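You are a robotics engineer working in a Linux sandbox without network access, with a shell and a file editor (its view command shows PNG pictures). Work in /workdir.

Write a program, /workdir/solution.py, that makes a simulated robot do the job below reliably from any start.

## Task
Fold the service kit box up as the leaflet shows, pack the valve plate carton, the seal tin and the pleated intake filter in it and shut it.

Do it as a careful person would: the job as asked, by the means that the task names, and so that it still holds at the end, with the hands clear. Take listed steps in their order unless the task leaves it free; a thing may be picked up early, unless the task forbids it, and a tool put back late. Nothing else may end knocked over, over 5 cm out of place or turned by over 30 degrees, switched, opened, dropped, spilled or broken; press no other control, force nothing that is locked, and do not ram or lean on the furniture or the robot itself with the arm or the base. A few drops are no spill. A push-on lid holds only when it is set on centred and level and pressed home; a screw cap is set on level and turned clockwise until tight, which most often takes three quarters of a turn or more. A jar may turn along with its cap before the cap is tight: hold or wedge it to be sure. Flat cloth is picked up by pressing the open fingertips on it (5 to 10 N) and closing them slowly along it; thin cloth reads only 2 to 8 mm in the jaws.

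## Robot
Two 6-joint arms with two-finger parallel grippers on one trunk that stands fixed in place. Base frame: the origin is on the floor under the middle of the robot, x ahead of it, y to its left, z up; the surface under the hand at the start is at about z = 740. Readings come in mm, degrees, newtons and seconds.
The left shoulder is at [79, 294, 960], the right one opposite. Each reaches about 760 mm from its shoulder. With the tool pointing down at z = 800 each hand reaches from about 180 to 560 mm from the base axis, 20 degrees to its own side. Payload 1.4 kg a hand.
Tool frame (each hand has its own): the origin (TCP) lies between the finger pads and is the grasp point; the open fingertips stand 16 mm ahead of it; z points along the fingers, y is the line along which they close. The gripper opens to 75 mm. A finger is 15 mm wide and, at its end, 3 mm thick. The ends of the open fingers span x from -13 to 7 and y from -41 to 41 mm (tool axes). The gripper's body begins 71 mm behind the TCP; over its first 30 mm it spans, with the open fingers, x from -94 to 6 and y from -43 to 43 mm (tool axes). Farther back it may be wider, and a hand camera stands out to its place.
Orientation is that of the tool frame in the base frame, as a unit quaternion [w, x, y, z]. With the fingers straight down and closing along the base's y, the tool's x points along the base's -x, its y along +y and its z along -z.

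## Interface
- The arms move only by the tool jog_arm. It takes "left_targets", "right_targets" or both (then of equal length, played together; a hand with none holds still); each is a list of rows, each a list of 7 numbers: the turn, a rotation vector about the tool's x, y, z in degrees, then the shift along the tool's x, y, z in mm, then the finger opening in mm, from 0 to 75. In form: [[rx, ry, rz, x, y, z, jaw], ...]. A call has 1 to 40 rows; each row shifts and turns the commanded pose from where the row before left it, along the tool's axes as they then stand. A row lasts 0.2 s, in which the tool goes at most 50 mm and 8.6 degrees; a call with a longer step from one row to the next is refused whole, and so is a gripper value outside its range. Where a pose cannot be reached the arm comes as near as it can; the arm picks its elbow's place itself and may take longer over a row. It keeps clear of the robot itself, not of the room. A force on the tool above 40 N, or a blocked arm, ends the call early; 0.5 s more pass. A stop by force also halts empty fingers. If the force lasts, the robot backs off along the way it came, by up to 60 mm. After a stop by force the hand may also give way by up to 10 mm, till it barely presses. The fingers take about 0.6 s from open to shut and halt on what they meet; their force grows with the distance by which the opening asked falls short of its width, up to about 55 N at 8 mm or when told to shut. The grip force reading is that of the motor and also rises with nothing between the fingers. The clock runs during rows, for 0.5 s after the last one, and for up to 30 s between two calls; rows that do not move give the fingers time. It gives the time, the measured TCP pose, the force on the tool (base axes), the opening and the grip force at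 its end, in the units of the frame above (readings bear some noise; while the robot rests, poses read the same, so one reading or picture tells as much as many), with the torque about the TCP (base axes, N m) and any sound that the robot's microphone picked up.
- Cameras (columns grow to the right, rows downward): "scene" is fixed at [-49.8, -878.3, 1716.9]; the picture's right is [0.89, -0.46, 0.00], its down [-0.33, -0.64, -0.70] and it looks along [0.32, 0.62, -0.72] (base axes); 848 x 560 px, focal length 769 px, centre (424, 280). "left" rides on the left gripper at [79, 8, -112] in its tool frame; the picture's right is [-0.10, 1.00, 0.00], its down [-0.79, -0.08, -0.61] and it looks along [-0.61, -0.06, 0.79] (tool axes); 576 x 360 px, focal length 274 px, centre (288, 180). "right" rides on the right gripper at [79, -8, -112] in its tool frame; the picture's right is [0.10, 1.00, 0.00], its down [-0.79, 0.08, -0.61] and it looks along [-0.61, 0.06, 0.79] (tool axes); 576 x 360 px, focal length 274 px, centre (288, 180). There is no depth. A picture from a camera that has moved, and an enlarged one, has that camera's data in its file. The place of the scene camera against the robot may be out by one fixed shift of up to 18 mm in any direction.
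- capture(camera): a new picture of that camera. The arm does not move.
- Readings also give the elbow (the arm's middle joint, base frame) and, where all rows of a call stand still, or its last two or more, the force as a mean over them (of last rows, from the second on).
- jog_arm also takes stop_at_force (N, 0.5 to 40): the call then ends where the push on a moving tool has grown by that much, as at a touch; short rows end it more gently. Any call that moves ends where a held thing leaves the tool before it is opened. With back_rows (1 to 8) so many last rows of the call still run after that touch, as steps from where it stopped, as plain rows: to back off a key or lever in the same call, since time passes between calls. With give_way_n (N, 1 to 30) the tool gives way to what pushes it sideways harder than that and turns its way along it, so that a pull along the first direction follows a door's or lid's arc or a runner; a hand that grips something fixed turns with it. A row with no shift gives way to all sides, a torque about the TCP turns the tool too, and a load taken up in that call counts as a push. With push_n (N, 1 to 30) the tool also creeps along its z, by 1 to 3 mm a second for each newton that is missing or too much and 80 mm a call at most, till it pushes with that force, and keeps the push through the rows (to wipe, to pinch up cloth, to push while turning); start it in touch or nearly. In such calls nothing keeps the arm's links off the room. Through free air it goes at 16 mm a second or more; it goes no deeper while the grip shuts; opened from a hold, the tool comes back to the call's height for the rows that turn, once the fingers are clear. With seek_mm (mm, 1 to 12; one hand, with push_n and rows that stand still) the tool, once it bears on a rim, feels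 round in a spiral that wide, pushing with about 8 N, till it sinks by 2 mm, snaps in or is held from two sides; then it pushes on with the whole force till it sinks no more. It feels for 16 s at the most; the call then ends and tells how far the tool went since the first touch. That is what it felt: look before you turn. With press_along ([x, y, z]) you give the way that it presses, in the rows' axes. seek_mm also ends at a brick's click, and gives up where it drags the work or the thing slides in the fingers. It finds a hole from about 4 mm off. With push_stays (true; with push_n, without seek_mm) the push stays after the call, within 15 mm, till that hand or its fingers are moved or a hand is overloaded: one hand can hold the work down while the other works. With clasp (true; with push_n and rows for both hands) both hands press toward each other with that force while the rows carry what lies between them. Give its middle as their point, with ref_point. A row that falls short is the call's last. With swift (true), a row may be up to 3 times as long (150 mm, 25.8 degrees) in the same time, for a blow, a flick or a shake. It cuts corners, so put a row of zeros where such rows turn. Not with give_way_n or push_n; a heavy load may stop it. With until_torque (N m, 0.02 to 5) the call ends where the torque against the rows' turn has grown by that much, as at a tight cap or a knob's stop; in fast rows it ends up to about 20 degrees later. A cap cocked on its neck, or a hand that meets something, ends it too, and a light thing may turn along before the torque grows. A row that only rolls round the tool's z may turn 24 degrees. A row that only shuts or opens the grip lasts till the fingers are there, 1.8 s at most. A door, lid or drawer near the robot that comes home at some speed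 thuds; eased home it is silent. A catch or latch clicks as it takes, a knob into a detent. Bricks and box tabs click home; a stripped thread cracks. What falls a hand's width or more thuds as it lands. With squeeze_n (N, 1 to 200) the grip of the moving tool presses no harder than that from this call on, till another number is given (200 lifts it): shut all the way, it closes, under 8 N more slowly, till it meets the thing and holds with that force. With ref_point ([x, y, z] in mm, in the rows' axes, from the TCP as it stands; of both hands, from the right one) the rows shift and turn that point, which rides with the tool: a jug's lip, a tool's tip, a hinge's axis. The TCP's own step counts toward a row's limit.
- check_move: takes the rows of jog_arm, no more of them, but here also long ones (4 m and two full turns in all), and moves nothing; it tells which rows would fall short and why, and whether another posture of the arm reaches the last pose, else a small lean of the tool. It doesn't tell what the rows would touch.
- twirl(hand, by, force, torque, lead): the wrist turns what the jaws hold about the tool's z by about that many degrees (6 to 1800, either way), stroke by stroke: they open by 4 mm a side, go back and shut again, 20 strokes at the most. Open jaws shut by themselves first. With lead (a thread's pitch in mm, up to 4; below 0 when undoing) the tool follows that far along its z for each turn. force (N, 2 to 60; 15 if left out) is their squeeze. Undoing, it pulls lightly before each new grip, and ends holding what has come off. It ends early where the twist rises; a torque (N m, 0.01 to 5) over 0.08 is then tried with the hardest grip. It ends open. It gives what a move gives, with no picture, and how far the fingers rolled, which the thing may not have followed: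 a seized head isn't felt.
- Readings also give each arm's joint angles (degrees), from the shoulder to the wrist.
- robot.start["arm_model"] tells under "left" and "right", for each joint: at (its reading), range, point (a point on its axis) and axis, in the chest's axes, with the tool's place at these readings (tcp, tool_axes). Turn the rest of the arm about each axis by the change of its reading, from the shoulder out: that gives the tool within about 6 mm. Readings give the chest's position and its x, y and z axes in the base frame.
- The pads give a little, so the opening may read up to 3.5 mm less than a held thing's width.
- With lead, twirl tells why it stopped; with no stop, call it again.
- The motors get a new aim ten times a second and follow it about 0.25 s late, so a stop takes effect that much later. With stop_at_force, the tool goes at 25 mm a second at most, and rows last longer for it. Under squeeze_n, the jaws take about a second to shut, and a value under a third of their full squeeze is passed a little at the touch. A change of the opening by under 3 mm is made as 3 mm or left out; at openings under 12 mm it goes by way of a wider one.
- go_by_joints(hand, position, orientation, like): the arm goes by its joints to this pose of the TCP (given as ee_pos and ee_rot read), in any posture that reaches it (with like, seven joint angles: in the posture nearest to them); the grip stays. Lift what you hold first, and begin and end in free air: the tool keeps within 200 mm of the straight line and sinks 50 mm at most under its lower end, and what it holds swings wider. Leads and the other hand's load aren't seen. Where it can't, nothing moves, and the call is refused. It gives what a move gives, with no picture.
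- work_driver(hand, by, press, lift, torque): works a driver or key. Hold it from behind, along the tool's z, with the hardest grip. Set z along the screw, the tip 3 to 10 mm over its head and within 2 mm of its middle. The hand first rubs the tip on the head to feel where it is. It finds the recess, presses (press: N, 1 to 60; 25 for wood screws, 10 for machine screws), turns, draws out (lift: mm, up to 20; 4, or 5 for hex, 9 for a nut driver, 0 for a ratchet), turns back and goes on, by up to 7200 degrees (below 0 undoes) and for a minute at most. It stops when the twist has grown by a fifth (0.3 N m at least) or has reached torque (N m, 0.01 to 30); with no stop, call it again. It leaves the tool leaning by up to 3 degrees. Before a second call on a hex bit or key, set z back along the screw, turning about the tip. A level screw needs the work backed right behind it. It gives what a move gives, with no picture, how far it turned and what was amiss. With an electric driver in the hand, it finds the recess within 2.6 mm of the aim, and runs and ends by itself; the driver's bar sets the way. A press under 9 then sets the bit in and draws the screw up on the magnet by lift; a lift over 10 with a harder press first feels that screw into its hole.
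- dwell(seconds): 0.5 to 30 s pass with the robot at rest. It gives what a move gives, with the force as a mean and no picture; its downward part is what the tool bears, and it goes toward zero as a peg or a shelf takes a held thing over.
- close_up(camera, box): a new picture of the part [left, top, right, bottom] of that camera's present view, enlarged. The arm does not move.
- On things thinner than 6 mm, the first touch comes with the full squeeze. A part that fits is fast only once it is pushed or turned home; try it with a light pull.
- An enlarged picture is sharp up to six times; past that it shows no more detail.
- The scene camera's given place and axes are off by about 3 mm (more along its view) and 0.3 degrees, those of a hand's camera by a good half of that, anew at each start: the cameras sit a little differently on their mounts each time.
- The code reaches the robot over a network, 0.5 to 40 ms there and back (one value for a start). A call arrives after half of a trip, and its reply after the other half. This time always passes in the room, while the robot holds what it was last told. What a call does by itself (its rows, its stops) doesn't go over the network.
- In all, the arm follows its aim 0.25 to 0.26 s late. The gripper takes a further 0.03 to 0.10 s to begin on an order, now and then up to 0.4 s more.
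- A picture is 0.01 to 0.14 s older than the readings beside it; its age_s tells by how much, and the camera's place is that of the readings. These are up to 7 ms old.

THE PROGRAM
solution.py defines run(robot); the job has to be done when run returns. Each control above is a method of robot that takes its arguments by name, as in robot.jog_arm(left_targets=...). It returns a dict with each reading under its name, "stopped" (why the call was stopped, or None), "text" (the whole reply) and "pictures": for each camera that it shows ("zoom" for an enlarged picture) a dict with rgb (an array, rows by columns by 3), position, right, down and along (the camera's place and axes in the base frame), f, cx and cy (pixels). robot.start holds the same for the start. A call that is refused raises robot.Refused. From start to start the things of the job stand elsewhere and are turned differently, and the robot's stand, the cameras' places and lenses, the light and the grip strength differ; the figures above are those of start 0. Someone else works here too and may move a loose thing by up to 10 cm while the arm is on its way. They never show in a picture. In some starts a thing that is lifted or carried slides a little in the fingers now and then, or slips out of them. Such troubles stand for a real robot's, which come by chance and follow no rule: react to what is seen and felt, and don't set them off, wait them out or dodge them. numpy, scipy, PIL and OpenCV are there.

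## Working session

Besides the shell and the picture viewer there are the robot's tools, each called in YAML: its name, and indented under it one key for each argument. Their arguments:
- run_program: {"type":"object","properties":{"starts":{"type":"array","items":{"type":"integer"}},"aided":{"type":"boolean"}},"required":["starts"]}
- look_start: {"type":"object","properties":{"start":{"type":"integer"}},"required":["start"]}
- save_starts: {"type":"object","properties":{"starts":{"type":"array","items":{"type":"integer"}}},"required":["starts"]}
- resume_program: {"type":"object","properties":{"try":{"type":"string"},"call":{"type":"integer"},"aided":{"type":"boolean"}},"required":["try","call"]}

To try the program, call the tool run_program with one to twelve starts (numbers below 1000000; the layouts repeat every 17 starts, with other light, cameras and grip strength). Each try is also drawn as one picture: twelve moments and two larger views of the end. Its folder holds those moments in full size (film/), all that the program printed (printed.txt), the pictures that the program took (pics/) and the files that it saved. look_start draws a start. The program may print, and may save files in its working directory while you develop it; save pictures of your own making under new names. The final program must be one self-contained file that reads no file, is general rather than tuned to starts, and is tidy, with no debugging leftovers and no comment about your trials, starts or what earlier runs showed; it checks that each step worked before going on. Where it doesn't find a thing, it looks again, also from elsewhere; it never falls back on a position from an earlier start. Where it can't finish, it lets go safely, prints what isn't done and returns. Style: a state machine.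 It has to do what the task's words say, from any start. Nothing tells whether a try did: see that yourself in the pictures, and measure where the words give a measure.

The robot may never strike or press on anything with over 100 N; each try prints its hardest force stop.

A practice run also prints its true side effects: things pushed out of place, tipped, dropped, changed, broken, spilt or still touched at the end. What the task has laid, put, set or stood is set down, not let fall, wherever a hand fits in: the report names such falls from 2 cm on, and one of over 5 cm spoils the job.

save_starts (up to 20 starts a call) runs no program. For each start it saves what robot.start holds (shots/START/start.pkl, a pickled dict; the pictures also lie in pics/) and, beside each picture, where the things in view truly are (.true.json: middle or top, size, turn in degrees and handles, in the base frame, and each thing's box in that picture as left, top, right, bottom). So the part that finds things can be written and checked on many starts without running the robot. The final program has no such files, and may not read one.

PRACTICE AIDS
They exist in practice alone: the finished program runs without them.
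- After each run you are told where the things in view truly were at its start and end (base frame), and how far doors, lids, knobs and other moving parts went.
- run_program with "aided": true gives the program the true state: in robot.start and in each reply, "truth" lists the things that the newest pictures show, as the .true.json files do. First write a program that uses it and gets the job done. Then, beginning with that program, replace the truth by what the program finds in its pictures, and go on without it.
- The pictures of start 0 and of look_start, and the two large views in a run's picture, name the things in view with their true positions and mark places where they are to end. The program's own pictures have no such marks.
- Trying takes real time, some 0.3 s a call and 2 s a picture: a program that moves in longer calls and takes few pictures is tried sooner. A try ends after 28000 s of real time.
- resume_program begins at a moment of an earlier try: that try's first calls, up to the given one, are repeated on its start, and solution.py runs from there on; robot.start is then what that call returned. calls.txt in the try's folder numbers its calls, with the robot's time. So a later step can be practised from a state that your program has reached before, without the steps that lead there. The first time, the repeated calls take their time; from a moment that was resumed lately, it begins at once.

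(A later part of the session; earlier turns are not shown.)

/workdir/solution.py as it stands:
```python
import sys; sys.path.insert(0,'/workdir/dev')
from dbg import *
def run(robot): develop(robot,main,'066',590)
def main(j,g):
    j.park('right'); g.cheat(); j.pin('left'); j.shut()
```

```bash
cd /workdir && cat dev/job.py
```

```text
from rig import *
def about(p,turn): R=rv(turn); return pose(R,p-R@np.array(p,float))
def rad(a): return math.radians(a)
class Job:
    def __init__(s,rig): s.rig=rig; s.near=1; s.front,s.rear='left','right'
    def check(s,ok,why):
        if not ok: raise Trouble(why)
    def other(s,h): return H[1-H.index(h)]
    def orient(s):
        s.near=1 if math.cos(rad(s.rig.x[26]))<0 else -1; s.front,s.rear=H[::s.near]
    def way(s,p,lean=(0,0),cam=None,force=(0,0,0),jaw=None,finger=None,gap=None):
        """A way point in the box's frame. lean: degrees that the hand's top leans to +x and +y; cam: where its camera's side faces; finger: the one on that side."""
        B=s.rig.box(); R=B[:3,:3]; cam=(s.near,0) if cam is None else cam
        z=-unit([math.tan(rad(lean[0])),math.tan(rad(lean[1])),1]); y=unit(np.cross(z,[*cam,0])); A=np.column_stack([np.cross(y,z),y,z])
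        pt=TIP if finger is None or not np.any(finger) else np.array([0,np.sign(y[:2]@finger)*(jaw if gap is None else gap)/2,16])
        return Way(at(R@A,ap(B,p),pt),R@np.array(force,float),jaw,pt)
    def go(s,h,ways,**kw): s.rig.move({h:ways},**kw)
    def rise(s,h,z=110,jaw=None):
        T=s.rig.arm[h].aim(); up=max(0,TABLE+z-ap(T,TIP)[2]); return Way(shift(T,[0,0,up]),jaw=jaw)
    def fly(s,h,way,z=90,rest=2):
        """Up, across by the joints and down to way."""
        s.go(h,s.rise(h,z),speed=35); over=copy.copy(way); over.T=shift(way.T,[0,0,max(0,TABLE+z-ap(way.T,TIP)[2])])
        s.go(h,[over,way],speed=40,turn=8,joints=True,rest=rest)
    def park(s,h,jaw=75):
        side=1 if h=='left' else -1; s.fly(h,Way(at(axes([0,0,-1],[-1,0,0]),[290,side*380,TABLE+170]),jaw=jaw),rest=0)
    def hold(s,h,p,lean=28,force=20,look=True):
        side=1 if h==s.rear else -1; W=lambda z,**k:s.way([*p,z],(0,side*lean),**k)
        s.fly(h,W(75,jaw=75 if look else 0))
        if look: s.rig.see(h)
        s.go(h,[W(75,jaw=0)]*2+[W(14)],speed=20,rest=1); s.go(h,[W(3),W(3,force=(0,0,-6))],speed=4,rest=1); s.go(h,W(3,force=(0,-side*force*lean/140,-force)))
    def unhold(s,h):
        a=s.rig.arm[h]; s.go(h,[Way(a.aim()),s.rise(h,80)],speed=30)
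    def crease(s,name,along):
        """Point on a flat panel's crease, its outward direction and the panel's width."""
        sg=1 if name[-1]=='+' else -1
        if name[:4]=='side': return np.array([sg*86.5,along]),np.array([sg,0.]),48.5
        if name[:4]=='wing': return np.array([sg*82,along]),np.array([sg,0.]),40.3
        if name=='flap': return np.array([along,252.4]),np.array([0,1.]),41.8
        return np.array([along,-123.]),np.array([0,-1.]),49.
    def station(s,h,name,along,lean):
        o,n,L=s.crease(name,along); side=1 if h==s.rear else -1
        cam,base=((0,side),np.array([0,side*lean])) if n[0] else ((s.near,0),np.array([s.near*lean,0]))
        def W(r,z,tilt=0,finger=1,push=(0,0),**kw): return s.way([*(o+r*n),z],base+tilt*n,cam,[*(push[0]*n),push[1]],finger=finger*n,**kw)
        return W,L
    def pry(s,h,name,along,down=25,squeeze=14):
        """Pinch between the panel's edge and the card behind its crease, and tip the edge up off the mat."""
        g=s.rig; W,L=s.station(h,name,along,0); r=L+6-75; o=''
        s.fly(h,W(r,25,4,-1,jaw=75),z=75); g.see(h); s.go(h,W(r,9,4,-1,jaw=75),rest=2); g.settle(h)
        s.go(h,[W(r,3,4,-1,jaw=75),W(r,3,4,-1,(0,-5),jaw=75)],speed=3,rest=1); s.go(h,W(r,3,4,-1,(0,-12),jaw=75)); s.go(h,W(r,3,3.5,-1,(-4,-20),jaw=75))
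        g.grip(h,0,11); best=-1
        for a in (0,5,10,15,20,25,30,35):
            if g.gap(h)<L-4: break
            best=a; gap=g.gap(h); c,n=L*math.cos(rad(a)),L*math.sin(rad(a)); r=min(0,c-math.sqrt(gap**2-n**2))
            s.go(h,W(r,3,-math.degrees(math.atan2(n-3,c-r)),-1,(-4,-down),jaw=0,gap=gap),squeeze_n=squeeze); o+=f" |{g.gap(h):.0f}/{g.last[h+'_finger_force']:.0f}/{g.tang()[name]:.0f}"
        g.call('dwell',seconds=1); held=g.gap(h)>L-4
        g.show(o,h); g.sd[name]=6; g.loosen(1.5,.7); best-=0 if held else 5
        s.go(h,W(r-5,25,-6,-1,jaw=75),squeeze_n=200); g.ang[name]=max(g.ang.get(name,0),.6*(best-12)); s.check(best>=25,'slipped')
    def stroke(s,h,name,W,L,low,stop):
        """Lead a raised panel along its arc with one finger pad, never far ahead of where the finger has got to."""
        g=s.rig; arm=g.arm[h]; first=min(g.ang[name],80); rise=lambda a:L*(math.sin(rad(a))-math.sin(rad(first))); low=max(low,.6*L-rise(90)); top=low+rise(90)-1.5
        def arc(a,gain=1,now=None):
            b=a if now is None else min(a,now+8); out=np.array([math.cos(rad(b)),math.sin(rad(b))]); moment=np.interp(a,[90,140],[190,125])*np.interp(a,[first,first/.65+5],[.3,1])
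            force=gain*moment/np.interp(a,[70,92],[L,top])*np.array([-out[1],out[0]])-np.interp(b,[20,45,65,85,110,130],[5,3.5,2,0,0,1.5])*out
            return W(*((L*math.cos(rad(a)),low+rise(a)) if a<90 else (top*math.cos(rad(a))+1.5,top*math.sin(rad(a))+1.5+max(0,a-140)/8)),force)
        edge=L*math.cos(rad(first)); s.go(h,[W(edge+12,62)]*3+[W(edge+12,low+16),W(edge+8,low)],rest=2); g.settle(h); g.show('by',h)
        s.go(h,[W(edge,low),arc(first)],speed=4); angles=np.arange(first,182,3); path=np.array([ap(w.T,w.pt) for w in map(arc,angles)]); now,gain=first,1; o=''
        for _ in range(14):
            s.go(h,[arc(min(now+d,stop+10,180),gain,now) for d in (10,20)],speed=6); was=now; tip=ap(arm.now(),arm.pt)-SAG*arm.force
            now=angles[np.linalg.norm(path-tip,axis=1).argmin()]; gain=min(1.8,gain+.2) if now<was+8 else max(1,gain-.2); o+=f" |{now:.0f}/{g.tang()[name]:.0f}/{gain:.1f}"
            if now>=stop or now>stop-16 and gain>1.3: break
        g.show(o,h); g.call('dwell',seconds=3 if now>100 else 1); g.show('held',h); g.ang[name]=max(first,.65*now-(8 if now<90 else 0)); g.sd[name]=8
        a=min(now,130); out=L*math.cos(rad(g.ang[name]))+12; s.go(h,[Way(shift(arm.aim(),[0,0,4]),pt=arm.pt),W(out,top+3),W(out,70,jaw=75)],speed=15)
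    def fold(s,h,name,along,hold,lean=15,tilt=6,stop=128,enough=74):
        g=s.rig; P,L=s.station(h,name,along,lean); W=lambda r,z,push=(0,0),jaw=36:P(r,z,tilt,1,push,jaw=jaw)
        s.fly(h,W(L+5,65,jaw=75),z=70,rest=1)
        if hold: s.hold(s.other(h),*hold)
        for _ in range(5):
            g.see(h,scan=name); g.show(f'seen {g.ang[name]:.0f}',h)
            if g.ang[name]>=enough: return
            s.stroke(h,name,W,L,3.5+lean/8,70 if g.ang[name]<28 else stop)
        raise Trouble('the panel does not stay up')
    def drag(s,h,name,goal):
        """Take the blank by a standing side and set it down at goal (x, y, yaw)."""
        g=s.rig; W,L=s.station(h,name,35,15)
        s.fly(h,W(5,75,5,0,jaw=50)); g.see(h,free={name:5}); s.go(h,W(4,27,5,0,jaw=50),rest=1)
        g.grip(h,0,30); g.show('grip',h)
        s.check(0.5<g.gap(h)<8,'no wall')
        g.x[24:]=[*goal[:2],g.x[26]+(goal[2]-g.x[26]+180)%360-180]; g.loosen(6,3)
        a=g.arm[h]; s.go(h,[Way(shift(a.aim(),[0,0,4])),W(4,31,5,0),W(4,27,5,0)],speed=15,turn=4,rest=2); g.show('there',h)
        s.go(h,[W(4,27,5,0,jaw=50)]*3+[W(5,80,5,0,jaw=75)],squeeze_n=200); g.see(h,free={name:5}); g.show('left',h)
    def ear(s,h,end,sg,stop=138,wait=4):
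        """Take a standing ear from above and turn it in about its crease."""
        g=s.rig; name=('bear' if end>0 else 'fear')+'+-'[sg<0]; side='side'+name[-1]; flip=-1 if sg==s.near else 1; now=g.ang.get(name,0); first=now
        def W(a,z=31,jaw=0,up=88):
            F=lambda a:frames({side:up,name:a})[name]
            cam=flip*end*F(max(a,first))[:2,1]
            return s.way([*ap(F(a),[sg*(85+z),end*(108+4*flip),1.5])[:2],z],cam*(12 if flip<0 else 0),cam,jaw=jaw)
        while first<now+40 and not g.easy(h,W(now).T): first+=5
        up=min(88,g.ang[side]+4); s.fly(h,W(now,65,44,up),z=75); g.see(h,free={side:4}); up=min(88,g.ang[side]+4); s.go(h,W(now,jaw=44,up=up),speed=15,rest=1)
        s.go(h,W((now+first)/2,jaw=25,up=up+2)); g.grip(h,0,25); s.check(0.5<g.gap(h)<9,'no ear')
        s.go(h,[W(a) for a in np.linspace(first,stop,9)],turn=8,rest=2); g.show(f'over {first}',h)
        g.call('dwell',seconds=wait); rest=g.ang[name]=.62*(stop-10); g.sd[name]=5
        s.go(h,[W(a) for a in np.linspace(stop,rest+3,4)[1:]]+[W(rest+3,jaw=30,up=up)]*3+[W(rest+3,70,30,up)],turn=8,speed=20,squeeze_n=200); g.show('done',h)
    def rock(s,h,sg,angle=38,wait=3):
        """Take a front ear, seat it on the base and tip the box up, so that the table bends the front wall's crease."""
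        g=s.rig
        def W(seat,a=0,z=0,jaw=0,push=0):
            w=s.way([sg*47,-71,34+z],jaw=jaw,force=(0,0,-push)); B=g.box()
            w.T=B@about([0,-71.6,0],[a,0,0])@about([sg*86.5,0,1.5],[0,-sg*seat,0])@about([sg*88,-68,0],[0,0,-sg*seat*.3])@inv(B)@w.T; return w
        s.fly(h,W(0,0,40,40),z=75); g.see(h); s.go(h,W(0,0,0,40),speed=15,rest=1); g.grip(h,0,30); g.show('grip',h); s.check(0.5<g.gap(h)<9,'no ear')
        s.go(h,[W(14),W(14,push=8)],turn=4,rest=1); g.show('seat',h)
        for a in (10,20,30,angle): s.go(h,W(14,a,push=8),speed=15,turn=3); g.show('up',h)
        g.zoom([0,0,60],200)
        g.call('dwell',seconds=wait); g.ang['front']=.6*(angle-12)
        s.go(h,[W(14,a,push=8) for a in np.linspace(angle,0,6)[1:]]+[W(14),W(4)],speed=20,turn=5,rest=1); g.show('down',h)
        s.go(h,[W(4,jaw=40)]*3+[W(4,0,50,40)],squeeze_n=200); g.loosen(4,2); s.check(g.see(h,free={'front':6}),'lost'); g.show('left',h)
    def curl(s,h):
        """With the front wall held flat, bend the crease at its top."""
        g=s.rig; o=s.other(h); W=lambda y,z,force=(0,0),lean=34:s.way([-10,y,z],(0,-lean),None,[0,*force],0)
        s.fly(h,W(-200,40),z=80,rest=1); g.see(h,free={'front':5}); s.go(h,[W(-185,10),W(-162,10)],speed=12,rest=2); g.show('by',h)
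        s.hold(o,(19,-99),28,16)
        s.go(h,[W(-154,14,(2,1)),W(-144,24,(4,2)),W(-132,33,(5,1))],speed=5); g.show('bent',h)
        for y,z in ((-120,37),(-110,35),(-104,32)): g.track(h,W(y,z,lean=38),9); g.show('bent',h)
        g.zoom([0,-90,40],110); g.call('dwell',seconds=3)
        s.go(h,[W(-140,34),W(-165,25)],speed=15); g.show('back',h); s.unhold(o); g.ang.update(front=12,top=60,inner=3); g.show('free',h)
    def span(s,outer,inner,lead,force=(0,0)):
        """The open hand with its two fingertips at these (y, z); the load is on the leading one (-1 outer, 1 inner)."""
        d=np.subtract(inner,outer); return s.way([8,*(inner if lead>0 else outer)],(0,-math.degrees(math.atan2(d[1],d[0]))),None,[0,*force],min(75,np.linalg.norm(d)),(0,lead))
    def roll(s,h):
        """Raise the front wall with the outer finger, turn the inner wall down with the other and squeeze it home."""
        g=s.rig; s.hold(s.other(h),(25,14),24,look=False)
        W=lambda y,z,force=(0,0),lean=30:s.way([8,y,z],(0,-lean),None,[0,*force],75,(0,-1))
        s.go(h,[s.rise(h,85),W(-140,70)],speed=25); g.see(h,free={'front':5,'top':10}); s.go(h,W(-134,4),speed=15,rest=2); g.settle(h); g.show('by',h)
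        s.go(h,[W(-121,4),W(-119,5,(2,1)),W(-115,12,(3,2)),W(-107,22,(3,2))],speed=5); g.show('up',h)
        for y,z,lean in ((-96,30,32),(-86,35,36),(-80,37,42)): g.track(h,W(y,z,lean=lean)); g.show('up',h)
        g.track(h,W(-77,38,lean=45),tries=3); g.show('upright',h); g.zoom([0,-70,40],90)
        s.go(h,[s.span(o,i,1,f) for o,i,f in (((-79,38),(-33,80),(5,0)),((-79,38),(-33,64),(3,-2)),((-77,36),(-31,50),(2,-6)),((-76,30),(-33,35),(1,-7)),((-75,24),(-42,24),(0,-5)))],speed=5); g.show('rolled',h)
        W=lambda z,y,**k:s.way([8,y,z],**k)
        s.go(h,[W(22,-60,jaw=27,force=(0,0,-4)),W(6,-60,jaw=27,force=(0,0,-7))],speed=4,rest=1); g.show('down',h)
        s.go(h,W(6,-62)); g.grip(h,0,30); g.grip(h,0,200); s.go(h,W(7,-68),rest=2); g.show('pinch',h); locked=g.gap(h)<12
        g.grip(h,36); s.go(h,s.rise(h,90)); s.check(locked,'the tabs are not in their slots'); g.ang.update({'front':90,'top':90,'inner':90,'side+':89,'side-':89,'fear+':90,'fear-':90})
    def seat(s,h):
        """Press the double wall's top, so that the tabs sink fully into their slots."""
        W=lambda z,**k:s.way([0,-66,z],cam=(0,-1 if h==s.front else 1),**k)
        s.fly(h,W(70,jaw=0),z=80,rest=0); s.go(h,[W(58),W(51),W(51,force=(0,0,-14))],speed=5,rest=2); s.rig.show('seat',h); s.go(h,[W(51),W(85)])
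    def take(s,h):
        """Grip the box by its double wall."""
        g=s.rig; s.fly(h,s.way([0,-68,75],jaw=50),z=s.top()); g.see(h); s.go(h,s.way([0,-68,25],jaw=50),speed=15,rest=1); g.grip(h,0,30); s.check(6<g.gap(h)<13,'no wall'); g.grip(h,0,200)
    def carry(s,h,goal,press=0):
        """Slide the gripped box to goal (x, y, yaw)."""
        g=s.rig; g.x[24:]=[*goal[:2],g.x[26]+(goal[2]-g.x[26]+180)%360-180]; g.loosen(5,2)
        s.go(h,[Way(shift(g.arm[h].aim(),[0,0,3])),s.way([0,-68,28]),s.way([0,-68,25]),s.way([0,-68,25],force=(0,0,-press))],speed=15,turn=4,rest=2); g.show('there',h)
    def leave(s,h):
        s.go(h,[s.way([0,-68,25])]+[s.way([0,-68,25],jaw=50)]*3+[s.way([0,-68,80],jaw=75)]); s.rig.see(h); s.rig.show('left',h)
    def top(s):
        """A height that clears the box."""
        F=frames(s.rig.ang); return 30+max(ap(F[n],SAMPLES[n][0])[:,2].max() for n in F)
    def tip(s,h,angle=72):
        """Tip the gripped box over backwards, its back crease pressed on the table, which bends the back wall up."""
        g=s.rig; B=g.box()
        def W(a,load=1):
            T=B@about([0,71.6,1.5],[-a,0,0])@inv(B)@s.way([0,-68,25]).T; down=load*np.interp(a,[0,50],[4,9])
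            return Way(T,B[:3,:3]@[0,.3*down,-down],pt=ap(inv(T)@B,[0,71.6+200/down,0]))
        for a in (10,25,40,55,angle): s.go(h,W(a),speed=15,turn=5); g.show('tipped',h)
        g.zoom([0,80,80],150); g.call('dwell',seconds=4); g.ang['back']=.62*(angle-10); g.sd.update(back=6,lid=4); g.loosen(4,2)
        s.go(h,[W(a,.4) for a in np.linspace(angle,0,6)[1:]],speed=18,turn=6,rest=1); g.show('down',h)
    def pin(s,h):
        """Hold the box down by the top of its double wall."""
        W=lambda z,y=-64,jaw=0,**k:s.way([0,y,z],(0,-42),jaw=jaw,**k)
        s.fly(h,W(85,-85,75),z=s.top()); s.rig.see(h); s.go(h,[W(85,-85)]*2+[W(66)],speed=20,rest=2); s.rig.settle(h)
        s.go(h,[W(53),W(53,force=(0,0,-6))],speed=4,rest=1); s.go(h,W(53,force=(0,3,-18))); s.rig.show('pin',h)
    def shut(s):
        g=s.rig; h,o=s.rear,s.front; R=g.box()[:3,:3]
        W=lambda y,z,lean=56,force=(0,0),jaw=58:s.way([0,y,z],(0,lean),None,[0,*force],jaw,(0,1))
        s.fly(h,W(290,18),z=s.top()); g.show('behind',h)
        for y,z,f in ((235,18,0),(195,55,-1),(150,44,-1),(110,38,-3),(72,36,-6)): s.go(h,W(y,z,56,(f,-1)),speed=10); g.show('in',h)
        for lean in (48,40,33,26): s.go(h,W(72,35,lean,(-6,-3)),speed=10,turn=3); g.show('roll',h)
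        g.zoom([0,-10,50],110); s.go(h,W(73,35,24,(-1,-5)))
        T=g.arm[o].aim(); s.go(o,[Way(T),Way(shift(T,R@[0,-25,25])),Way(shift(T,R@[0,-35,60]))],speed=15); g.show('unpinned',h)
        for lean in (18,12): s.go(h,W(73,34,lean,(-1,-7)),speed=10,turn=3); g.show('roll',h)
        g.zoom([0,-10,50],110); s.go(h,W(73,34,12,(0,-10))); g.call('dwell',seconds=3); g.show('down',h)
        W=lambda z,**k:s.way([0,-50,z],(0,-35),jaw=0,**k)
        s.go(o,[W(105),W(66)],rest=1); s.go(o,[W(52),W(52,force=(0,3,-15))],speed=5,rest=2); g.show('pressed',o); g.zoom([0,-10,50],110)
        s.go(h,[Way(g.arm[h].aim()),s.rise(h,140)]); g.show('off',h); s.go(o,[Way(g.arm[o].aim()),s.rise(o,140)]); g.show('off',o); g.call('dwell',seconds=5); g.show('later',h); g.zoom([0,-10,40],110)
```

```bash
cd /workdir
cat dev/dbg.py dev/dry.py; ls runs | tail -5; cat runs/070_start6/printed.txt; cat shots/0/pics/000_scene.true.json | head -c 5000
```

```text
# development wrapper: logs, truth, resume
from job import *
import traceback
SHOWN={}; MARGIN=[False]; VERB=[False]
class DevRig(Rig):
    def __init__(s,robot):
        s.n=0; s.truth={}; s.snaps={}; s.log=[]; s.job=None; s.scene={k:v for k,v in robot.start['pictures'].get('scene',{}).items() if k!='rgb'}
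        super().__init__(robot); s.take(robot.start); s.picno=0
    def take(s,r):
        for t in r.get('truth',[]): s.truth[t['name'].replace('service kit box ','')]=t
    def keep(s):
        skip=('robot','snaps','log','last','job','rig')
        s.snaps[s.n]=pickle.dumps([{k:v for k,v in o.__dict__.items() if k not in skip} for o in (s,s.job)])
    def call(s,name,**kw):
        if s.n not in s.snaps: s.keep()
        r=super().call(name,**kw); s.n+=1; s.take(r)
        s.log.append((s.n,name,kw,{k:v for k,v in r.items() if k!='pictures'},{h:dict(q=a.q.copy(),want=a.want.copy(),off=a.off.copy()) for h,a in s.arm.items()}))
        odd=[l for l in r['text'].split('\n') if l and name in('jog_arm','dwell') and not re.match(r'(left|right)(_| joints allow)|chest|clock|stops so',l)]
        if odd: print('TEXT',s.n,odd)
        return r
    def play(s,*a,**k):
        try: return super().play(*a,**k)
        finally: s.keep()
    def see(s,h,c=None,free=None,scan=None):
        c=s.picture(h) if c is None else c
        pickle.dump(dict(c={k:v for k,v in c.items()},x=s.x.copy(),P=s.P.copy(),ang=dict(s.ang),free=free,sd=dict(s.sd),true=s.tang(),box=s.truth.get('service kit box'),arm=s.arm[h],h=h),open(f'see_{s.n:03d}.pkl','wb'))
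        ok=super().see(h,c,free,scan); s.keep()
        if not ok or VERB[0]: print('  see',s.n,*s.fitted,'B',s.x[24:],'' if ok else 'FAILED')
        return ok
    def cheat(s): s.ang.update(s.tang()); s.sd={k:1.5 for k in s.sd}
    def tang(s): return {k:s.truth[n]['now'] for k,n in TRUE.items() if n in s.truth}
    def zoom(s,p,half=100):
        c=s.scene; p=ap(s.box(),p); u=proj(c,p); k=half*c['f']/np.linalg.norm(p-c['position'])
        x=np.clip(u[0],k*1.5,848-k*1.5); y=np.clip(u[1],k,560-k)
        s.call('close_up',camera='scene',box=[int(b) for b in (x-k*1.5,y-k,x+k*1.5,y+k)])
    def margin(s,h):
        o=''; a=s.arm[h]; d=ap(s.arm[H[1-H.index(h)]].cmd,[-43,0,-150])-ap(a.cmd,[-43,0,-150])
        for tag,v in (('arm',unit(d*[1,1,0])),('body',np.array([-1.,0,0]))):
            if tag=='body' and a.cmd[0,3]>380 or tag=='arm' and np.linalg.norm(d)>300: continue
            t=s.call('check_move',**{h+'_targets':[[0,0,0,*map(float,a.cmd[:3,:3].T@v*5),float(a.jaw)]]*8})['text']; m=re.search(r'row (\d+): the arm would',t)
            if m: o+=f' !{tag}{5*int(m[1])-5}'
        return o
    def show(s,tag,*hs):
        t=s.truth.get('service kit box',{}); B=s.box(); o=f'{tag} #{s.n}'
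        for h in hs:
            a=s.arm[h]; p=ap(a.now(),a.pt); o+=f" {h[0]}{ap(inv(B),p).round().astype(int)} e{(B[:3,:3].T@(p-ap(a.aim(),a.pt))).round().astype(int)} ff{(B[:3,:3].T@a.force).round().astype(int)} g{s.gap(h):.0f}"+(s.margin(h) if MARGIN[0] else '')
        print(o,'|',*[int(v) for v in t.get('centre',[])],t.get('yaw'),' '.join(f'{k}={v:.0f}' for k,v in s.tang().items() if abs(v-SHOWN.get(k,0))>1.5))
        SHOWN.update({k:v for k,v in s.tang().items() if abs(v-SHOWN.get(k,0))>1.5})
def develop(robot,main,run=None,call=None):
    g=DevRig(robot); job=Job(g); g.job=job
    if not run:
        t=g.truth['service kit box']; g.x[24:]=[*t['centre'][:2],t['yaw']]; g.P[24:,24:]=np.diag([1,1,.2]); job.orient()
        for h in H: g.see(h,robot.start['pictures'][h])
    else:
        snaps=pickle.load(open(glob.glob(f'/workdir/runs/{run}_*/snaps.pkl')[0],'rb')); a,b=pickle.loads(snaps[call])
        g.__dict__.update(a); job.__dict__.update(b); g.snaps={k:v for k,v in snaps.items() if k<=call}; g.take(robot.start)
    if type(robot).__name__=='Fake': robot.bind(g)
    try: main(job,g)
    except Trouble as e: print('TROUBLE',e); g.show('end',*H)
    except Exception: traceback.print_exc(file=sys.stdout)
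    g.keep(); pickle.dump(g.snaps,open('snaps.pkl','wb')); pickle.dump(g.log,open('log.pkl','wb'))
import glob,sys
def retry(j,h,f,*a,**k):
    for i in range(4):
        try: return f(h,*a,**k)
        except Trouble as e: print('TROUBLE',e); j.go(h,j.rise(h,40,75),squeeze_n=200)
    raise Trouble('gave up')
# dry run of solution.py on ideal kinematics: catches code errors, reach and arm-arm guard trouble
import sys; sys.path.insert(0,'/workdir/dev')
import dbg,os
from dbg import *
class Fake:
    def __init__(s,st):
        s.start=pickle.load(open(f'/workdir/shots/{st}/start.pkl','rb')); s.t=0; s.g=None; s.warned=set()
        s.start['truth']=json.load(open(f'/workdir/shots/{st}/pics/000_scene.true.json'))['things']
    def bind(s,g): s.g=g; s.T={h:g.arm[h].cmd.copy() for h in H}; s.q={h:g.arm[h].q.copy() for h in H}; s.jaw={h:g.arm[h].jaw for h in H}
    def reply(s):
        r={'text':'','stopped':None,'clock':s.t,'pictures':{}}
        for h in H:
            x,y,z,w=Rot.from_matrix(s.T[h][:3,:3]).as_quat(); q=np.zeros(7); q[IDX]=s.q[h]
            r.update({h+'_ee_pos':s.T[h][:3,3],h+'_ee_rot':[w,x,y,z],h+'_joint angles':q,h+'_force':np.zeros(3),h+'_finger_gap':s.jaw[h] or 55,h+'_finger_force':0})
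        return r
    def jog_arm(s,left_targets=None,right_targets=None,**kw):
        R={h:r for h,r in zip(H,(left_targets,right_targets)) if r}; worst={}
        for i in range(len(next(iter(R.values())))):
            for h,rows in R.items():
                r=rows[i]; s.T[h]=s.T[h]@pose(rv(r[:3]),r[3:6]); s.jaw[h]=r[6]; k=s.g.arm[h].kin; s.q[h],e=k.ik(s.T[h],s.q[h])
                m=np.minimum(s.q[h]-k.lim[:,0],k.lim[:,1]-s.q[h])
                if m.min()<4: worst[h+' limit']=(int(m.argmin())+1,s.q[h].round())
                if s.q[h][2]<30: worst[h+' stretched']=s.q[h].round()
                for p in ([-43,0,-170],[-43,0,-100],[79,0,-112],[-43,0,-240]):
                    P=ap(s.T[h],p)
                    if P[0]<158+45 and 825-45<P[2]<870+45 and abs(P[1])<470: worst[h+' plate']=P.round()
            d=min(np.linalg.norm(ap(s.T['left'],[-43.6,0,-a])-ap(s.T['right'],[-43.6,0,-b])) for a in (170,240) for b in (170,240))
            if d<150: worst['guard']=min(round(d),worst.get('guard',999))
            s.t+=.2
        s.t+=.5
        if worst: print('   !!',s.g.n+1,worst)
        return s.reply()
    def dwell(s,seconds): s.t+=seconds; return s.reply()
    def capture(s,camera): r=s.reply(); r['pictures'][camera]=None; return r
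    def close_up(s,**k): return s.reply()
import json
if __name__=='__main__':
    os.makedirs('/tmp/dry',exist_ok=True); os.chdir('/tmp/dry'); dbg.DRY=True
    DevRig.see=lambda s,*a,**k:True
    if len(sys.argv)<3: DevRig.show=lambda s,*a:None
    Job.check=lambda s,ok,why:None
    ns={}; exec(open('/workdir/solution.py').read(),ns); f=Fake(sys.argv[1] if len(sys.argv)>1 else 6); ns['run'](f); print('dry time',round(f.t),'calls',f.g.n)
066_start6
067_start6
068_start6
069_start6
070_start6
pin #600 l[  3 -66  46] e[ 3 -2 -7] ff[  0   3 -18] g0 | 401 -25 741 -179.0 front=90 top=85 inner=94 back=28 flap=102 side+=89 side-=90 fear+=90 fear-=90 bear+=88 bear-=89 wing+=99 wing-=99
behind #602 r[  2 292  16] e[ 2  2 -2] ff[0 0 0] g57 | 401 -25 741 -179.0 
in #603 r[  1 240  13] e[ 1  5 -5] ff[ 0  0 -1] g57 | 401 -26 741 -179.0 
in #604 r[  1 197  51] e[ 1  2 -4] ff[ 0 -1 -1] g57 | 401 -26 741 -179.0 back=46 lid=3
in #605 r[  1 154  39] e[ 1  4 -5] ff[ 0 -1 -1] g57 | 401 -26 741 -179.0 back=58
in #606 r[  1 110  35] e[ 1  0 -3] ff[ 0 -3 -1] g57 | 401 -26 741 -179.0 back=84 lid=5
in #607 r[-2 70 38] e[-2 -2  2] ff[ 0 -6 -1] g57 | 401 -26 744 -179.0 back=91 lid=41 bear+=90
roll #608 r[-2 70 35] e[-2 -2  0] ff[ 0 -6 -3] g57 | 401 -26 743 -179.0 lid=53
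roll #609 r[-2 71 34] e[-2 -1 -1] ff[ 0 -6 -3] g57 | 401 -25 743 -179.0 lid=63
roll #610 r[-2 71 33] e[-2 -1 -2] ff[ 0 -6 -3] g57 | 401 -25 742 -179.0 lid=72
roll #611 r[-2 71 33] e[-2 -1 -2] ff[ 0 -6 -3] g57 | 401 -25 743 -179.0 lid=80
unpinned #614 r[-2 74 29] e[-2  1 -6] ff[ 0 -1 -5] g57 | 401 -25 741 -179.0 lid=85
roll #615 r[-2 76 27] e[-2  3 -7] ff[ 0 -1 -7] g57 | 401 -25 741 -179.0 lid=93
roll #616 r[-2 77 33] e[-2  4 -1] ff[ 0 -1 -7] g57 | 401 -25 741 -179.0 
down #619 r[-2 77 32] e[-2  4 -2] ff[  0   0 -10] g57 | 401 -25 741 -179.0 
pressed #621 l[  5 -53  39] e[  5  -3 -13] ff[  0   3 -15] g0 | 401 -25 741 -179.0 
off #623 r[ -9  44 140] e[-9  0  0] ff[0 0 0] g57 | 401 -25 741 -179.0 
off #624 l[ -4 -49 135] e[-4  1 -5] ff[0 0 0] g0 | 401 -25 741 -180.0 back=68 lid=59
later #625 r[ -4  47 142] e[-4  2  2] ff[0 0 0] g57 | 401 -25 741 -180.0 
{"time_s": 0.0, "things": [{"name": "service kit box", "centre": [354.0, 42.0, 741.0], "size": [173.0, 143.0, 3.0], "yaw": 173.0, "tilt": 0, "foot_top_z": [740.0, 743.0], "box": [335, 219, 446, 293]}, {"name": "valve plate carton", "centre": [424.0, -407.0, 749.0], "size": [92.0, 58.0, 18.0], "yaw": 165.0, "tilt": 0, "foot_top_z": [740.0, 758.0], "box": [526, 397, 599, 447]}, {"name": "service kit box inside", "top": [354.0, 40.0, 743.0], "size": [146.0, 106.0], "yaw": 173.0}, {"name": "pleated intake filter", "centre": [465.0, 257.0, 751.0], "size": [46.0, 46.0, 22.0], "yaw": -92.0, "tilt": 0, "foot_top_z": [740.0, 762.0]}, {"name": "service kit box lid", "centre": [330.0, -143.0, 741.0], "moves": "turns", "axis": [-0.99, 0.13, 0.0], "pivot": [339.0, -77.0, 741.0], "now": -0.0, "shut_open": [90.0, 0.0], "box": [363, 287, 485, 371]}, {"name": "service kit box back wall", "centre": [342.0, -53.0, 741.0], "moves": "turns", "axis":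 [-0.99, 0.13, 0.0], "pivot": [345.0, -29.0, 741.0], "now": -0.0, "shut_open": [90.0, 0.0], "box": [353, 268, 456, 313]}, {"name": "service kit box right lid wing", "centre": [230.0, -133.0, 741.0], "handles": [[215.0, -142.0, 741.0]], "moves": "turns", "axis": [0.13, 0.99, 0.0], "pivot": [249.0, -133.0, 741.0], "now": 0.0, "shut_open": [90.0, 0.0], "box": [349, 314, 387, 368]}, {"name": "service kit box inner wall", "centre": [373.0, 191.0, 741.0], "handles": [[375.0, 206.0, 741.0]], "moves": "turns", "axis": [0.99, -0.13, 0.0], "pivot": [370.0, 167.0, 741.0], "now": 0.0, "shut_open": [90.0, 0.0], "box": [343, 190, 408, 216]}, {"name": "service kit box wall top", "centre": [369.0, 164.0, 741.0], "moves": "turns", "axis": [0.99, -0.13, 0.0], "pivot": [369.0, 160.0, 741.0], "now": -0.0, "shut_open": [90.0, 0.0], "box": [342, 201, 409, 218]}, {"name": "service kit box right back ear", "centre": [232.0, -39.0, 741.0], "handles": [[234.0, -60.0, 741.0]], "moves": "turns", "axis": [-0.99, 0.13, 0.0], "pivot": [235.0, -12.0, 741.0], "now": 0.0, "shut_open": [90.0, 0.0], "box": [328, 291, 360, 320]}, {"name": "service kit box front wall", "centre": [366.0, 137.0, 741.0], "moves": "turns", "axis": [0.99, -0.13, 0.0], "pivot": [363.0, 113.0, 741.0], "now": -0.0, "shut_open": [90.0, 0.0], "box": [337, 202, 413, 237]}, {"name": "service kit box left lid wing", "centre": [429.0, -159.0, 741.0], "handles": [[441.0, -171.0, 741.0]], "moves": "turns", "axis": [-0.13, -0.99, 0.0], "pivot": [411.0, -153.0, 741.0], "now": 0.0, "shut_open": [90.0, 0.0], "box": [455, 289, 501, 340]}, {"name": "service kit box lid flap", "centre": [319.0, -228.0, 741.0], "handles": [[318.0, -240.0, 741.0]], "moves": "turns", "axis": [-0.99, 0.13, 0.0], "pivot": [322.0, -209.0, 741.0], "now": 0.0, "shut_open":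 [90.0, 0.0], "box": [391, 343, 485, 387]}, {"name": "service kit box right front ear", "centre": [256.0, 152.0, 741.0], "handles": [[264.0, 174.0, 741.0]], "moves": "turns", "axis": [0.99, -0.13, 0.0], "pivot": [252.0, 124.0, 741.0], "now": -0.0, "shut_open": [90.0, 0.0]}, {"name": "service kit box left back ear", "centre": [451.0, -67.0, 741.0], "handles": [[439.0, -86.0, 741.0]], "moves": "turns", "axis": [-0.99, 0.13, 0.0], "pivot": [455.0, -40.0, 741.0], "now": 0.0, "shut_open": [90.0, 0.0], "box": [447, 260, 477, 288]}, {"name": "service kit box right side", "centre": [244.0, 56.0, 741.0], "moves": "turns", "axis": [0.13, 0.99, 0.0], "pivot": [268.0, 53.0, 741.0], "now": 0.0, "shut_open": [90.0, 0.0], "box": [329, 250, 352, 297]}]}
```

View /workdir/v/leaf.png

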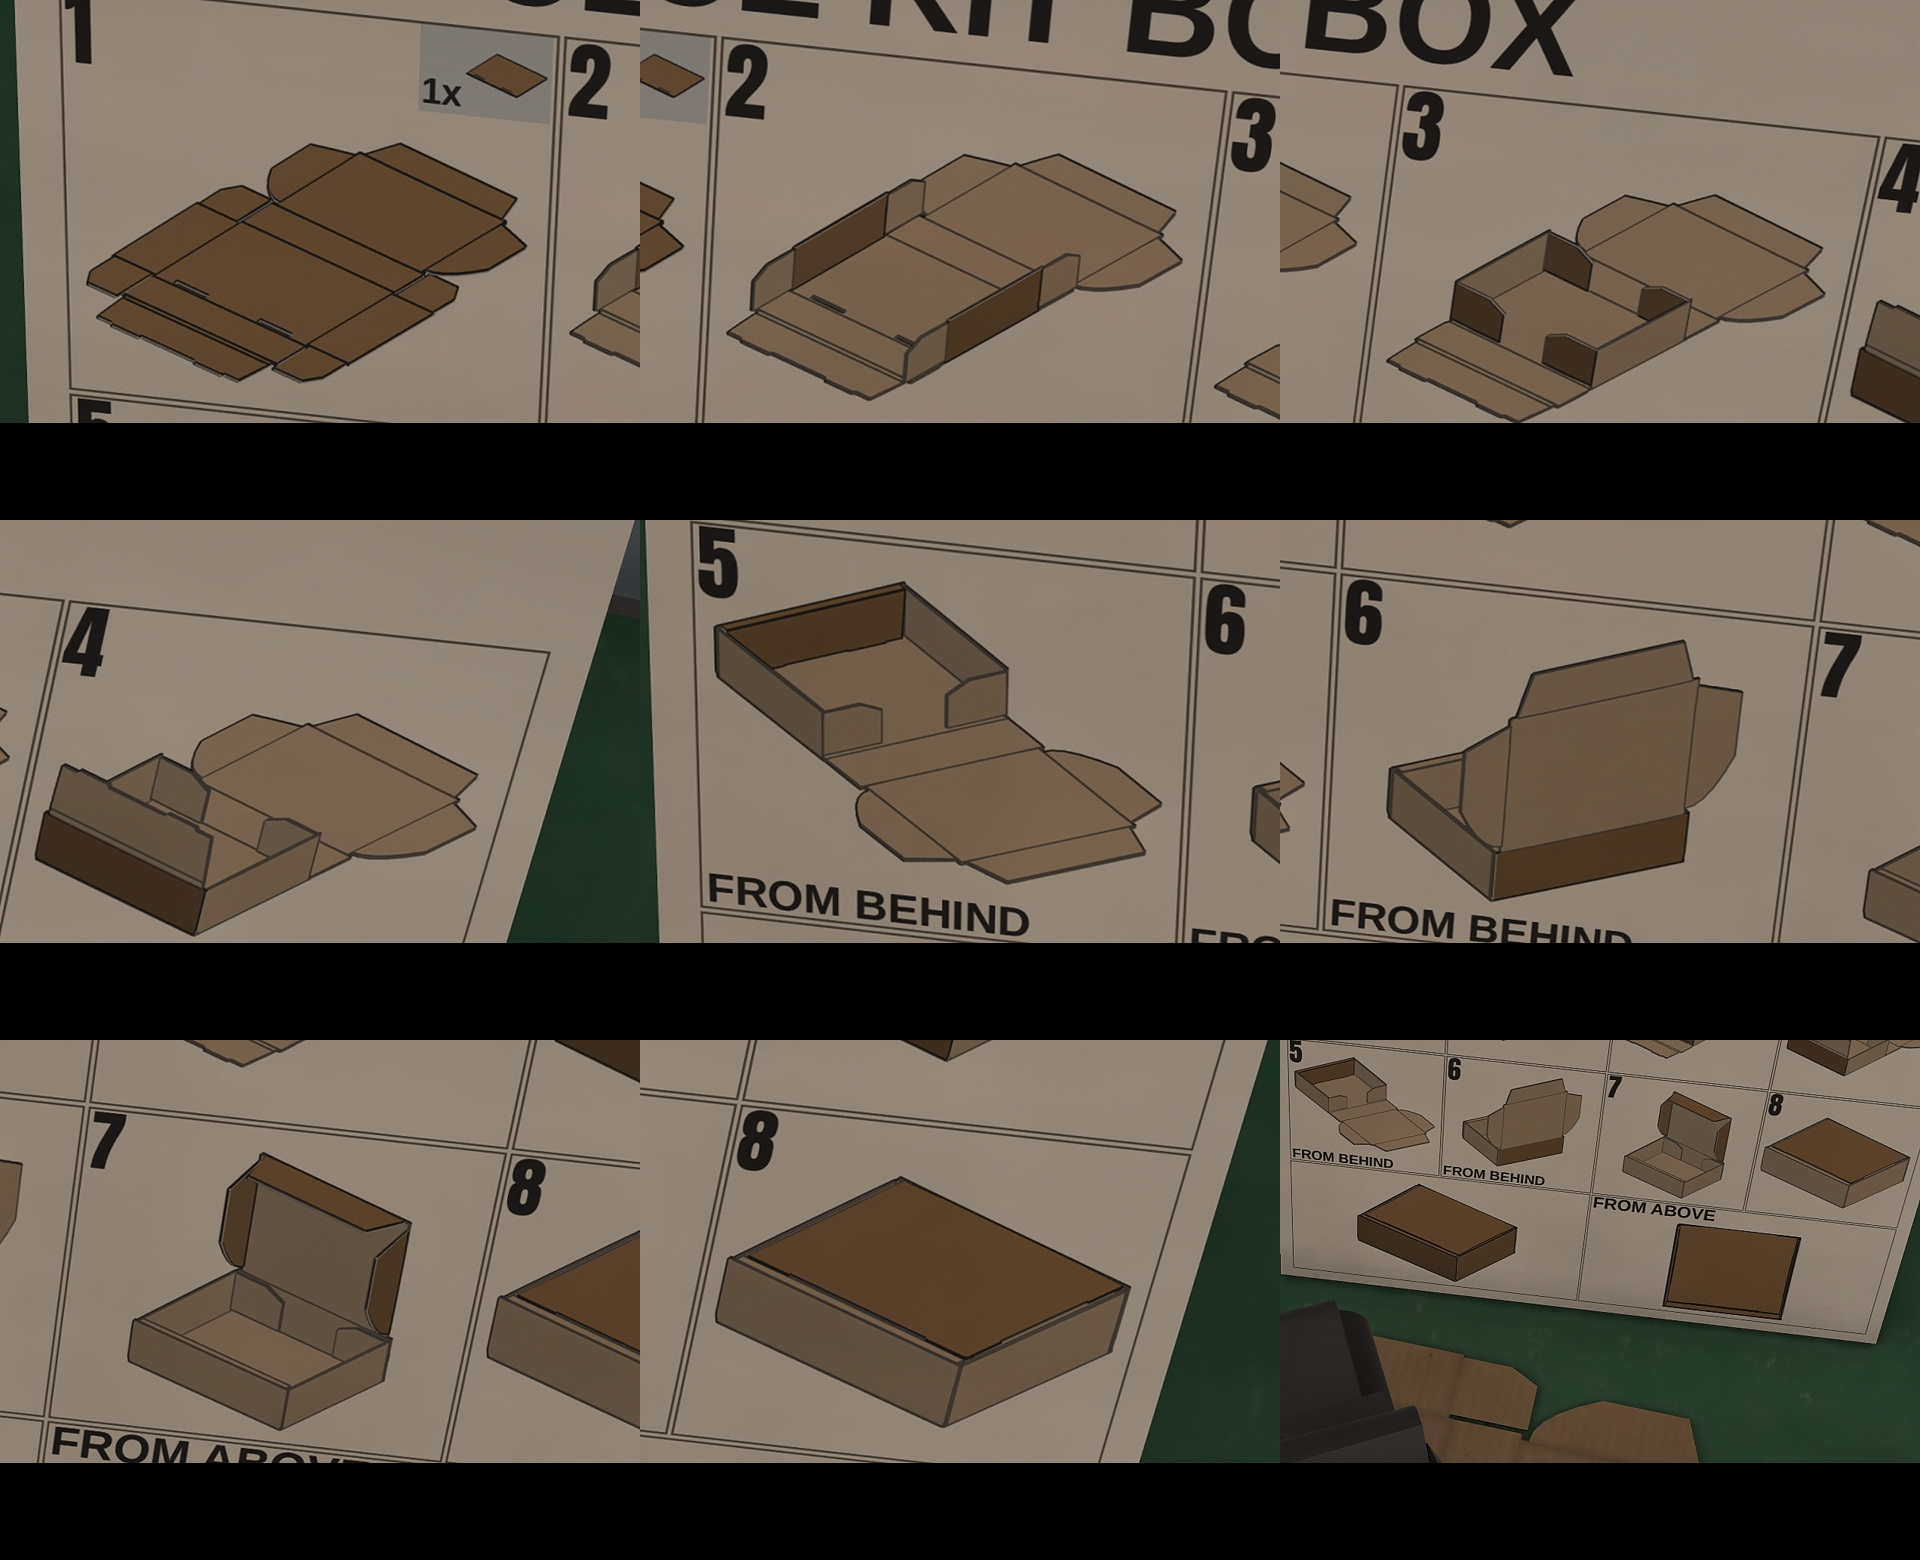

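```bash
cd /workdir && ls runs/064_start6 runs/066_start6 | head -40; tail -3 runs/070_start6/calls.txt; for r in 060 064 065 066; do echo == $r; cat runs/${r}_start6/solution.py 2>/dev/null | tail -12; done; nproc; awk 'NR%40==0' runs/070_start6/calls.txt | cut -c1-80
```

```text
runs/064_start6:
calls.txt
film
film.png
log.pkl
pics
printed.txt
see_530.pkl
see_537.pkl
see_546.pkl
snaps.pkl
solution.py

runs/066_start6:
calls.txt
film
film.png
log.pkl
pics
printed.txt
see_539.pkl
see_548.pkl
see_559.pkl
see_577.pkl
see_590.pkl
see_595.pkl
see_604.pkl
snaps.pkl
solution.py
624 893.6 s jog_arm
625 899.1 s dwell
626 899.1 s close_up
== 060
import sys; sys.path.insert(0,'/workdir/dev')
from dbg import *
def run(robot): develop(robot,main,'059',424)
def main(j,g):
    j.fold('right','wing-',212,((0,152),34),lean=24); j.unhold('left')
    j.pin('left'); j.lift('right'); j.shut()
== 064
import sys; sys.path.insert(0,'/workdir/dev')
from dbg import *
def run(robot): develop(robot,main,'061',496)
def main(j,g):
    g.cheat()
    for n in '+-':
        P,L=j.station('right','wing'+n,212,24); W=lambda r,z,push=(0,0),jaw=36:P(r,z,6,1,push,jaw=jaw)
        j.fly('right',W(L+5,65,jaw=75),z=70,rest=1); j.stroke('right','wing'+n,W,L,6.5,165); g.cheat()
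    j.park('right'); j.unhold('left'); j.take('left'); j.carry('left',(380,-20,180),6)
    j.squash('right',1); j.squash('right',-1); j.park('right'); j.leave('left')
    g.cheat(); j.park('left'); j.take('right'); j.tip('right'); g.cheat(); j.leave('right'); j.park('right'); g.cheat(); j.pin('left'); j.shut()
== 065
import sys; sys.path.insert(0,'/workdir/dev')
from dbg import *
def run(robot): develop(robot,main,'064',524)
def main(j,g):
    g.cheat()
    j.park('right'); j.unhold('left'); j.take('left'); j.carry('left',(380,-30,180)); j.leave('left'); j.hold('left',(0,-30))
    j.ear('right',1,-1,158); j.ear('right',1,1,158); j.park('right'); j.unhold('left')
    g.cheat(); j.park('left'); j.take('right'); j.tip('right'); g.cheat(); j.leave('right'); j.park('right'); g.cheat(); j.pin('left'); j.shut()
== 066
import sys; sys.path.insert(0,'/workdir/dev')
from dbg import *
def run(robot): develop(robot,main,'065',536)
def main(j,g):
    g.cheat(); j.pin('left'); MARGIN[0]=True
    j.ear('right',1,-1,155); j.ear('right',1,1,155); MARGIN[0]=False; j.park('right'); j.unhold('left')
    g.cheat(); j.park('left'); j.take('right'); j.tip('right'); g.cheat(); j.leave('right'); j.park('right'); g.cheat(); j.pin('left'); j.shut()
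2
40 57.3 s jog_arm
80 114.8 s jog_arm
120 179.1 s jog_arm
160 257.9 s jog_arm
200 317.2 s jog_arm
240 370.7 s jog_arm
280 419.3 s jog_arm
320 474.4 s jog_arm
360 524.7 s capture
400 575.1 s jog_arm
440 625.7 s jog_arm
480 675.8 s jog_arm
520 729.2 s jog_arm
560 794.0 s jog_arm
600 859.0 s jog_arm
```

```bash
cd /workdir && cat runs/064_start6/printed.txt | cut -c1-220; cat runs/065_start6/printed.txt | cut -c1-200 | head -12;  cat runs/066_start6/printed.txt | cut -c1-200 | head -30
```

```text
by #500 r[ 97 213  23] e[0 1 0] ff[0 0 0] g36 | 374 28 741 178.0 front=89 top=84 inner=95 flap=102 side+=89 side-=89 fear+=90 fear-=90 bear+=77 bear-=73 wing+=80 wing-=78
 |116/122/1.0 |146/152/1.0 |167/170/1.0 #504 r[ 55 208   9] e[-7 -4 -1] ff[-1  0 -6] g36 | 374 28 741 178.0 wing+=170
held #505 r[ 55 208   9] e[-7 -4 -1] ff[-1  0 -6] g36 | 374 28 741 178.0 
by #511 r[-99 211  24] e[-1 -1  0] ff[0 0 0] g36 | 374 28 741 178.0 wing+=99
 |111/106/1.0 |129/130/1.0 |129/131/1.2 |132/137/1.4 |135/141/1.6 |135/145/1.8 |141/154/1.8 |144/157/1.8 |147/161/1.8 |150/164/1.8 #522 r[-62 213   9] e[ 0  1 -1] ff[  3   0 -10] g36 | 374 28 741 178.0 wing-=164
held #523 r[-61 213   8] e[ 0  1 -2] ff[  3   0 -10] g36 | 374 28 741 178.0 wing-=169
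there #534 l[  0 -72  16] e[ 0 -4 -9] ff[ 0  0 -6] g9 | 388 -17 741 179.0 wing-=99
pushed #539 r[62 27 34] e[-12 -23  10] ff[ 0 -4  0] g46 | 388 -17 741 179.0 bear+=82
pinched #541 r[75 37 29] e[ -6 -13   5] ff[ 0 -2  0] g15 | 389 -17 741 180.0 side+=91 bear+=78
free #543 r[67 83 83] e[-7 -7  3] ff[0 0 0] g46 | 389 -17 741 180.0 bear+=62
TEXT 548 ['right hand out of reach, approached as far as the arm can: row 7 (row 7: the arm would meet the other arm; short by 11.0 mm and 1.0 degrees)']
TROUBLE right hand out of reach, approached as far as the arm can: row 7 (row 7: the arm would meet the other arm; short by 11.0 mm and 1.0 degrees)
end #548 l[  4 -67  16] e[ 0 -4 -9] ff[ 0  0 -6] g9 r[-78  57  29] e[0 0 0] ff[0 0 0] g46 | 389 -17 741 180.0 bear-=122
there #534 l[  2 -72  19] e[ 2 -4 -6] ff[0 0 0] g9 | 386 -27 742 180.0 front=90 top=85 inner=96 flap=102 side+=89 side-=90 fear+=90 fear-=90 bear+=77 bear-=72 wing+=99 wing-=99
left #536 l[ -2 -62  70] e[-3 -1 -8] ff[0 0 0] g75 | 386 -27 742 180.0 
TEXT 549 ['right hand out of reach, approached as far as the arm can: row 17 (row 17: the arm would meet the other arm; short by 4.0 mm and 5.0 degrees)']
TROUBLE right hand out of reach, approached as far as the arm can: row 17 (row 17: the arm would meet the other arm; short by 4.0 mm and 5.0 degrees)
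end #549 l[ -1 -16  -1] e[-1 14 -4] ff[  0   4 -20] g0 r[-66  30  33] e[0 0 0] ff[0 0 0] g2 | 386 -24 743 -180.0 top=95 inner=84 side-=91 bear-=154
pin #545 l[ 24 -79  23] e[ 24  -5 -30] ff[  0   7 -16] g0 | 386 -28 741 180.0 front=89 top=84 inner=95 flap=102 side+=89 side-=90 fear+=90 fear-=90 bear+=77 bear-=72 wing+=99 wing-=99
over 71.9 #552 r[-72  26  33] e[-3 -3  2] ff[0 0 0] g2 | 392 -23 745 180.0 bear-=153
done #555 r[-52  62  73] e[-7 -4  3] ff[0 0 0] g30 | 392 -23 742 180.0 bear-=90
over 77.1790912371384 #563 r[71 34 30] e[-1 -2 -1] ff[0 0 0] g2 | 388 -22 742 -178.0 bear+=152
done #567 r[43 60 74] e[-10  -6   4] ff[0 0 0] g30 | 385 -22 742 -177.0 bear+=89
tipped #581 r[  1 121  -5] e[ 1  9 -5] ff[ 0  2 -5] g9 | 393 -39 750 -179.0 back=6
tipped #582 r[  3 117  -6] e[ 3 14 -6] ff[ 0  2 -7] g9 | 391 -51 768 -179.0 top=86 back=17 lid=2
tipped #583 r[  5 115  -7] e[ 5 19 -7] ff[ 0  2 -8] g9 | 392 -66 781 -180.0 back=33 lid=0
tipped #584 r[  5 110  -6] e[ 5 16 -6] ff[ 0  3 -9] g9 | 392 -79 795 180.0 back=49
tipped #585 r[  5 108  -4] e[ 5 14 -4] ff[ 0  3 -9] g9 | 392 -98 807 180.0 back=67
down #588 r[ -6 192  -8] e[-6 -4 -8] ff[ 0  0 -2] g9 | 401 -25 742 -179.0 back=28
left #590 r[  2 -65  78] e[-7 -2  0] ff[0 0 0] g75 | 401 -25 741 -179.0 top=85
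pin #601 l[ 36 -81  16] e[ 36  -7 -37] ff[  0   7 -16] g0 | 401 -25 741 -179.0 
  see 604 right 18 0.43 [-0.   0.1 -0.   0.5  0.7  0.4] {'bear+': 88, 'bear-': 89, 'wing+': 99, 'wing-': 99, 'flap': 102, 'side-': 91, 'side+': 90, 'back': 27, 'lid': -1} B [397.7 -23.9 180.2] FAILED
behind #604 r[ -2 267  36] e[ 3  4 -1] ff[0 0 0] g57 | 401 -23 742 -179.0 back=26
in #605 r[  2 193  34] e[ 2  3 -2] ff[0 0 0] g57 | 400 -20 744 -178.0 back=24
in #606 r[ -3 160  39] e[-3 10  3] ff[ 0 -1  0] g57 | 399 -17 743 -177.0 back=28
in #607 r[-14 146  45] e[-14  26   9] ff[ 0 -2  0] g57 | 397 -8 741 -174.0 flap=107
in #608 r[-29 131  49] e[-29  36  13] ff[ 0 -3  0] g57 | 396 2 741 -171.0 back=31 flap=118
in #609 r[-25  93  56] e[-25  20  20] ff[ 0 -6  0] g57 | 396 6 741 -170.0 back=91 lid=-70 flap=126 bear-=109
upright #611 r[-27  97  41] e[-27  25   5] ff[  1 -10  -6] g58 | 396 7 741 -170.0 lid=-76 flap=134 bear-=115
roll #613 r[-33  92  52] e[-33  20  16] ff[ 0 -8 -1] g58 | 397 10 741 -169.0 lid=-70 flap=132 bear+=116
roll #614 r[-32  90  63] e[-32  18  27] ff[ 0 -8 -1] g58 | 398 10 741 -169.0 lid=-61
roll #615 r[-31  87  70] e[-31  15  34] ff[ 0 -8 -1] g58 | 398 10 741 -169.0 lid=-53
roll #616 r[-27  85  75] e[-27  13  39] ff[ 0 -8 -1] g58 | 398 10 741 -168.0 lid=-47
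roll #618 r[-29 103  62] e[-29  31  26] ff[ 0 -6 -4] g58 | 398 10 741 -168.0 lid=-51 flap=141
roll #619 r[-27 100  70] e[-27  28  34] ff[ 0 -6 -4] g58 | 398 10 741 -168.0 lid=-44
roll #620 r[-26  97  76] e[-26  25  40] ff[ 0 -6 -4] g58 | 398 11 741 -168.0 lid=-39
unpinned #623 r[-17  58  59] e[-17 -14  23] ff[ 0 -6 -4] g58 | 406 70 741 -175.0 lid=-52 flap=129 bear+=102 bear-=102
TEXT 624 ['stopped in row 2 (right hand): the held thing left the tool; the commanded pose is now the measured one']
```

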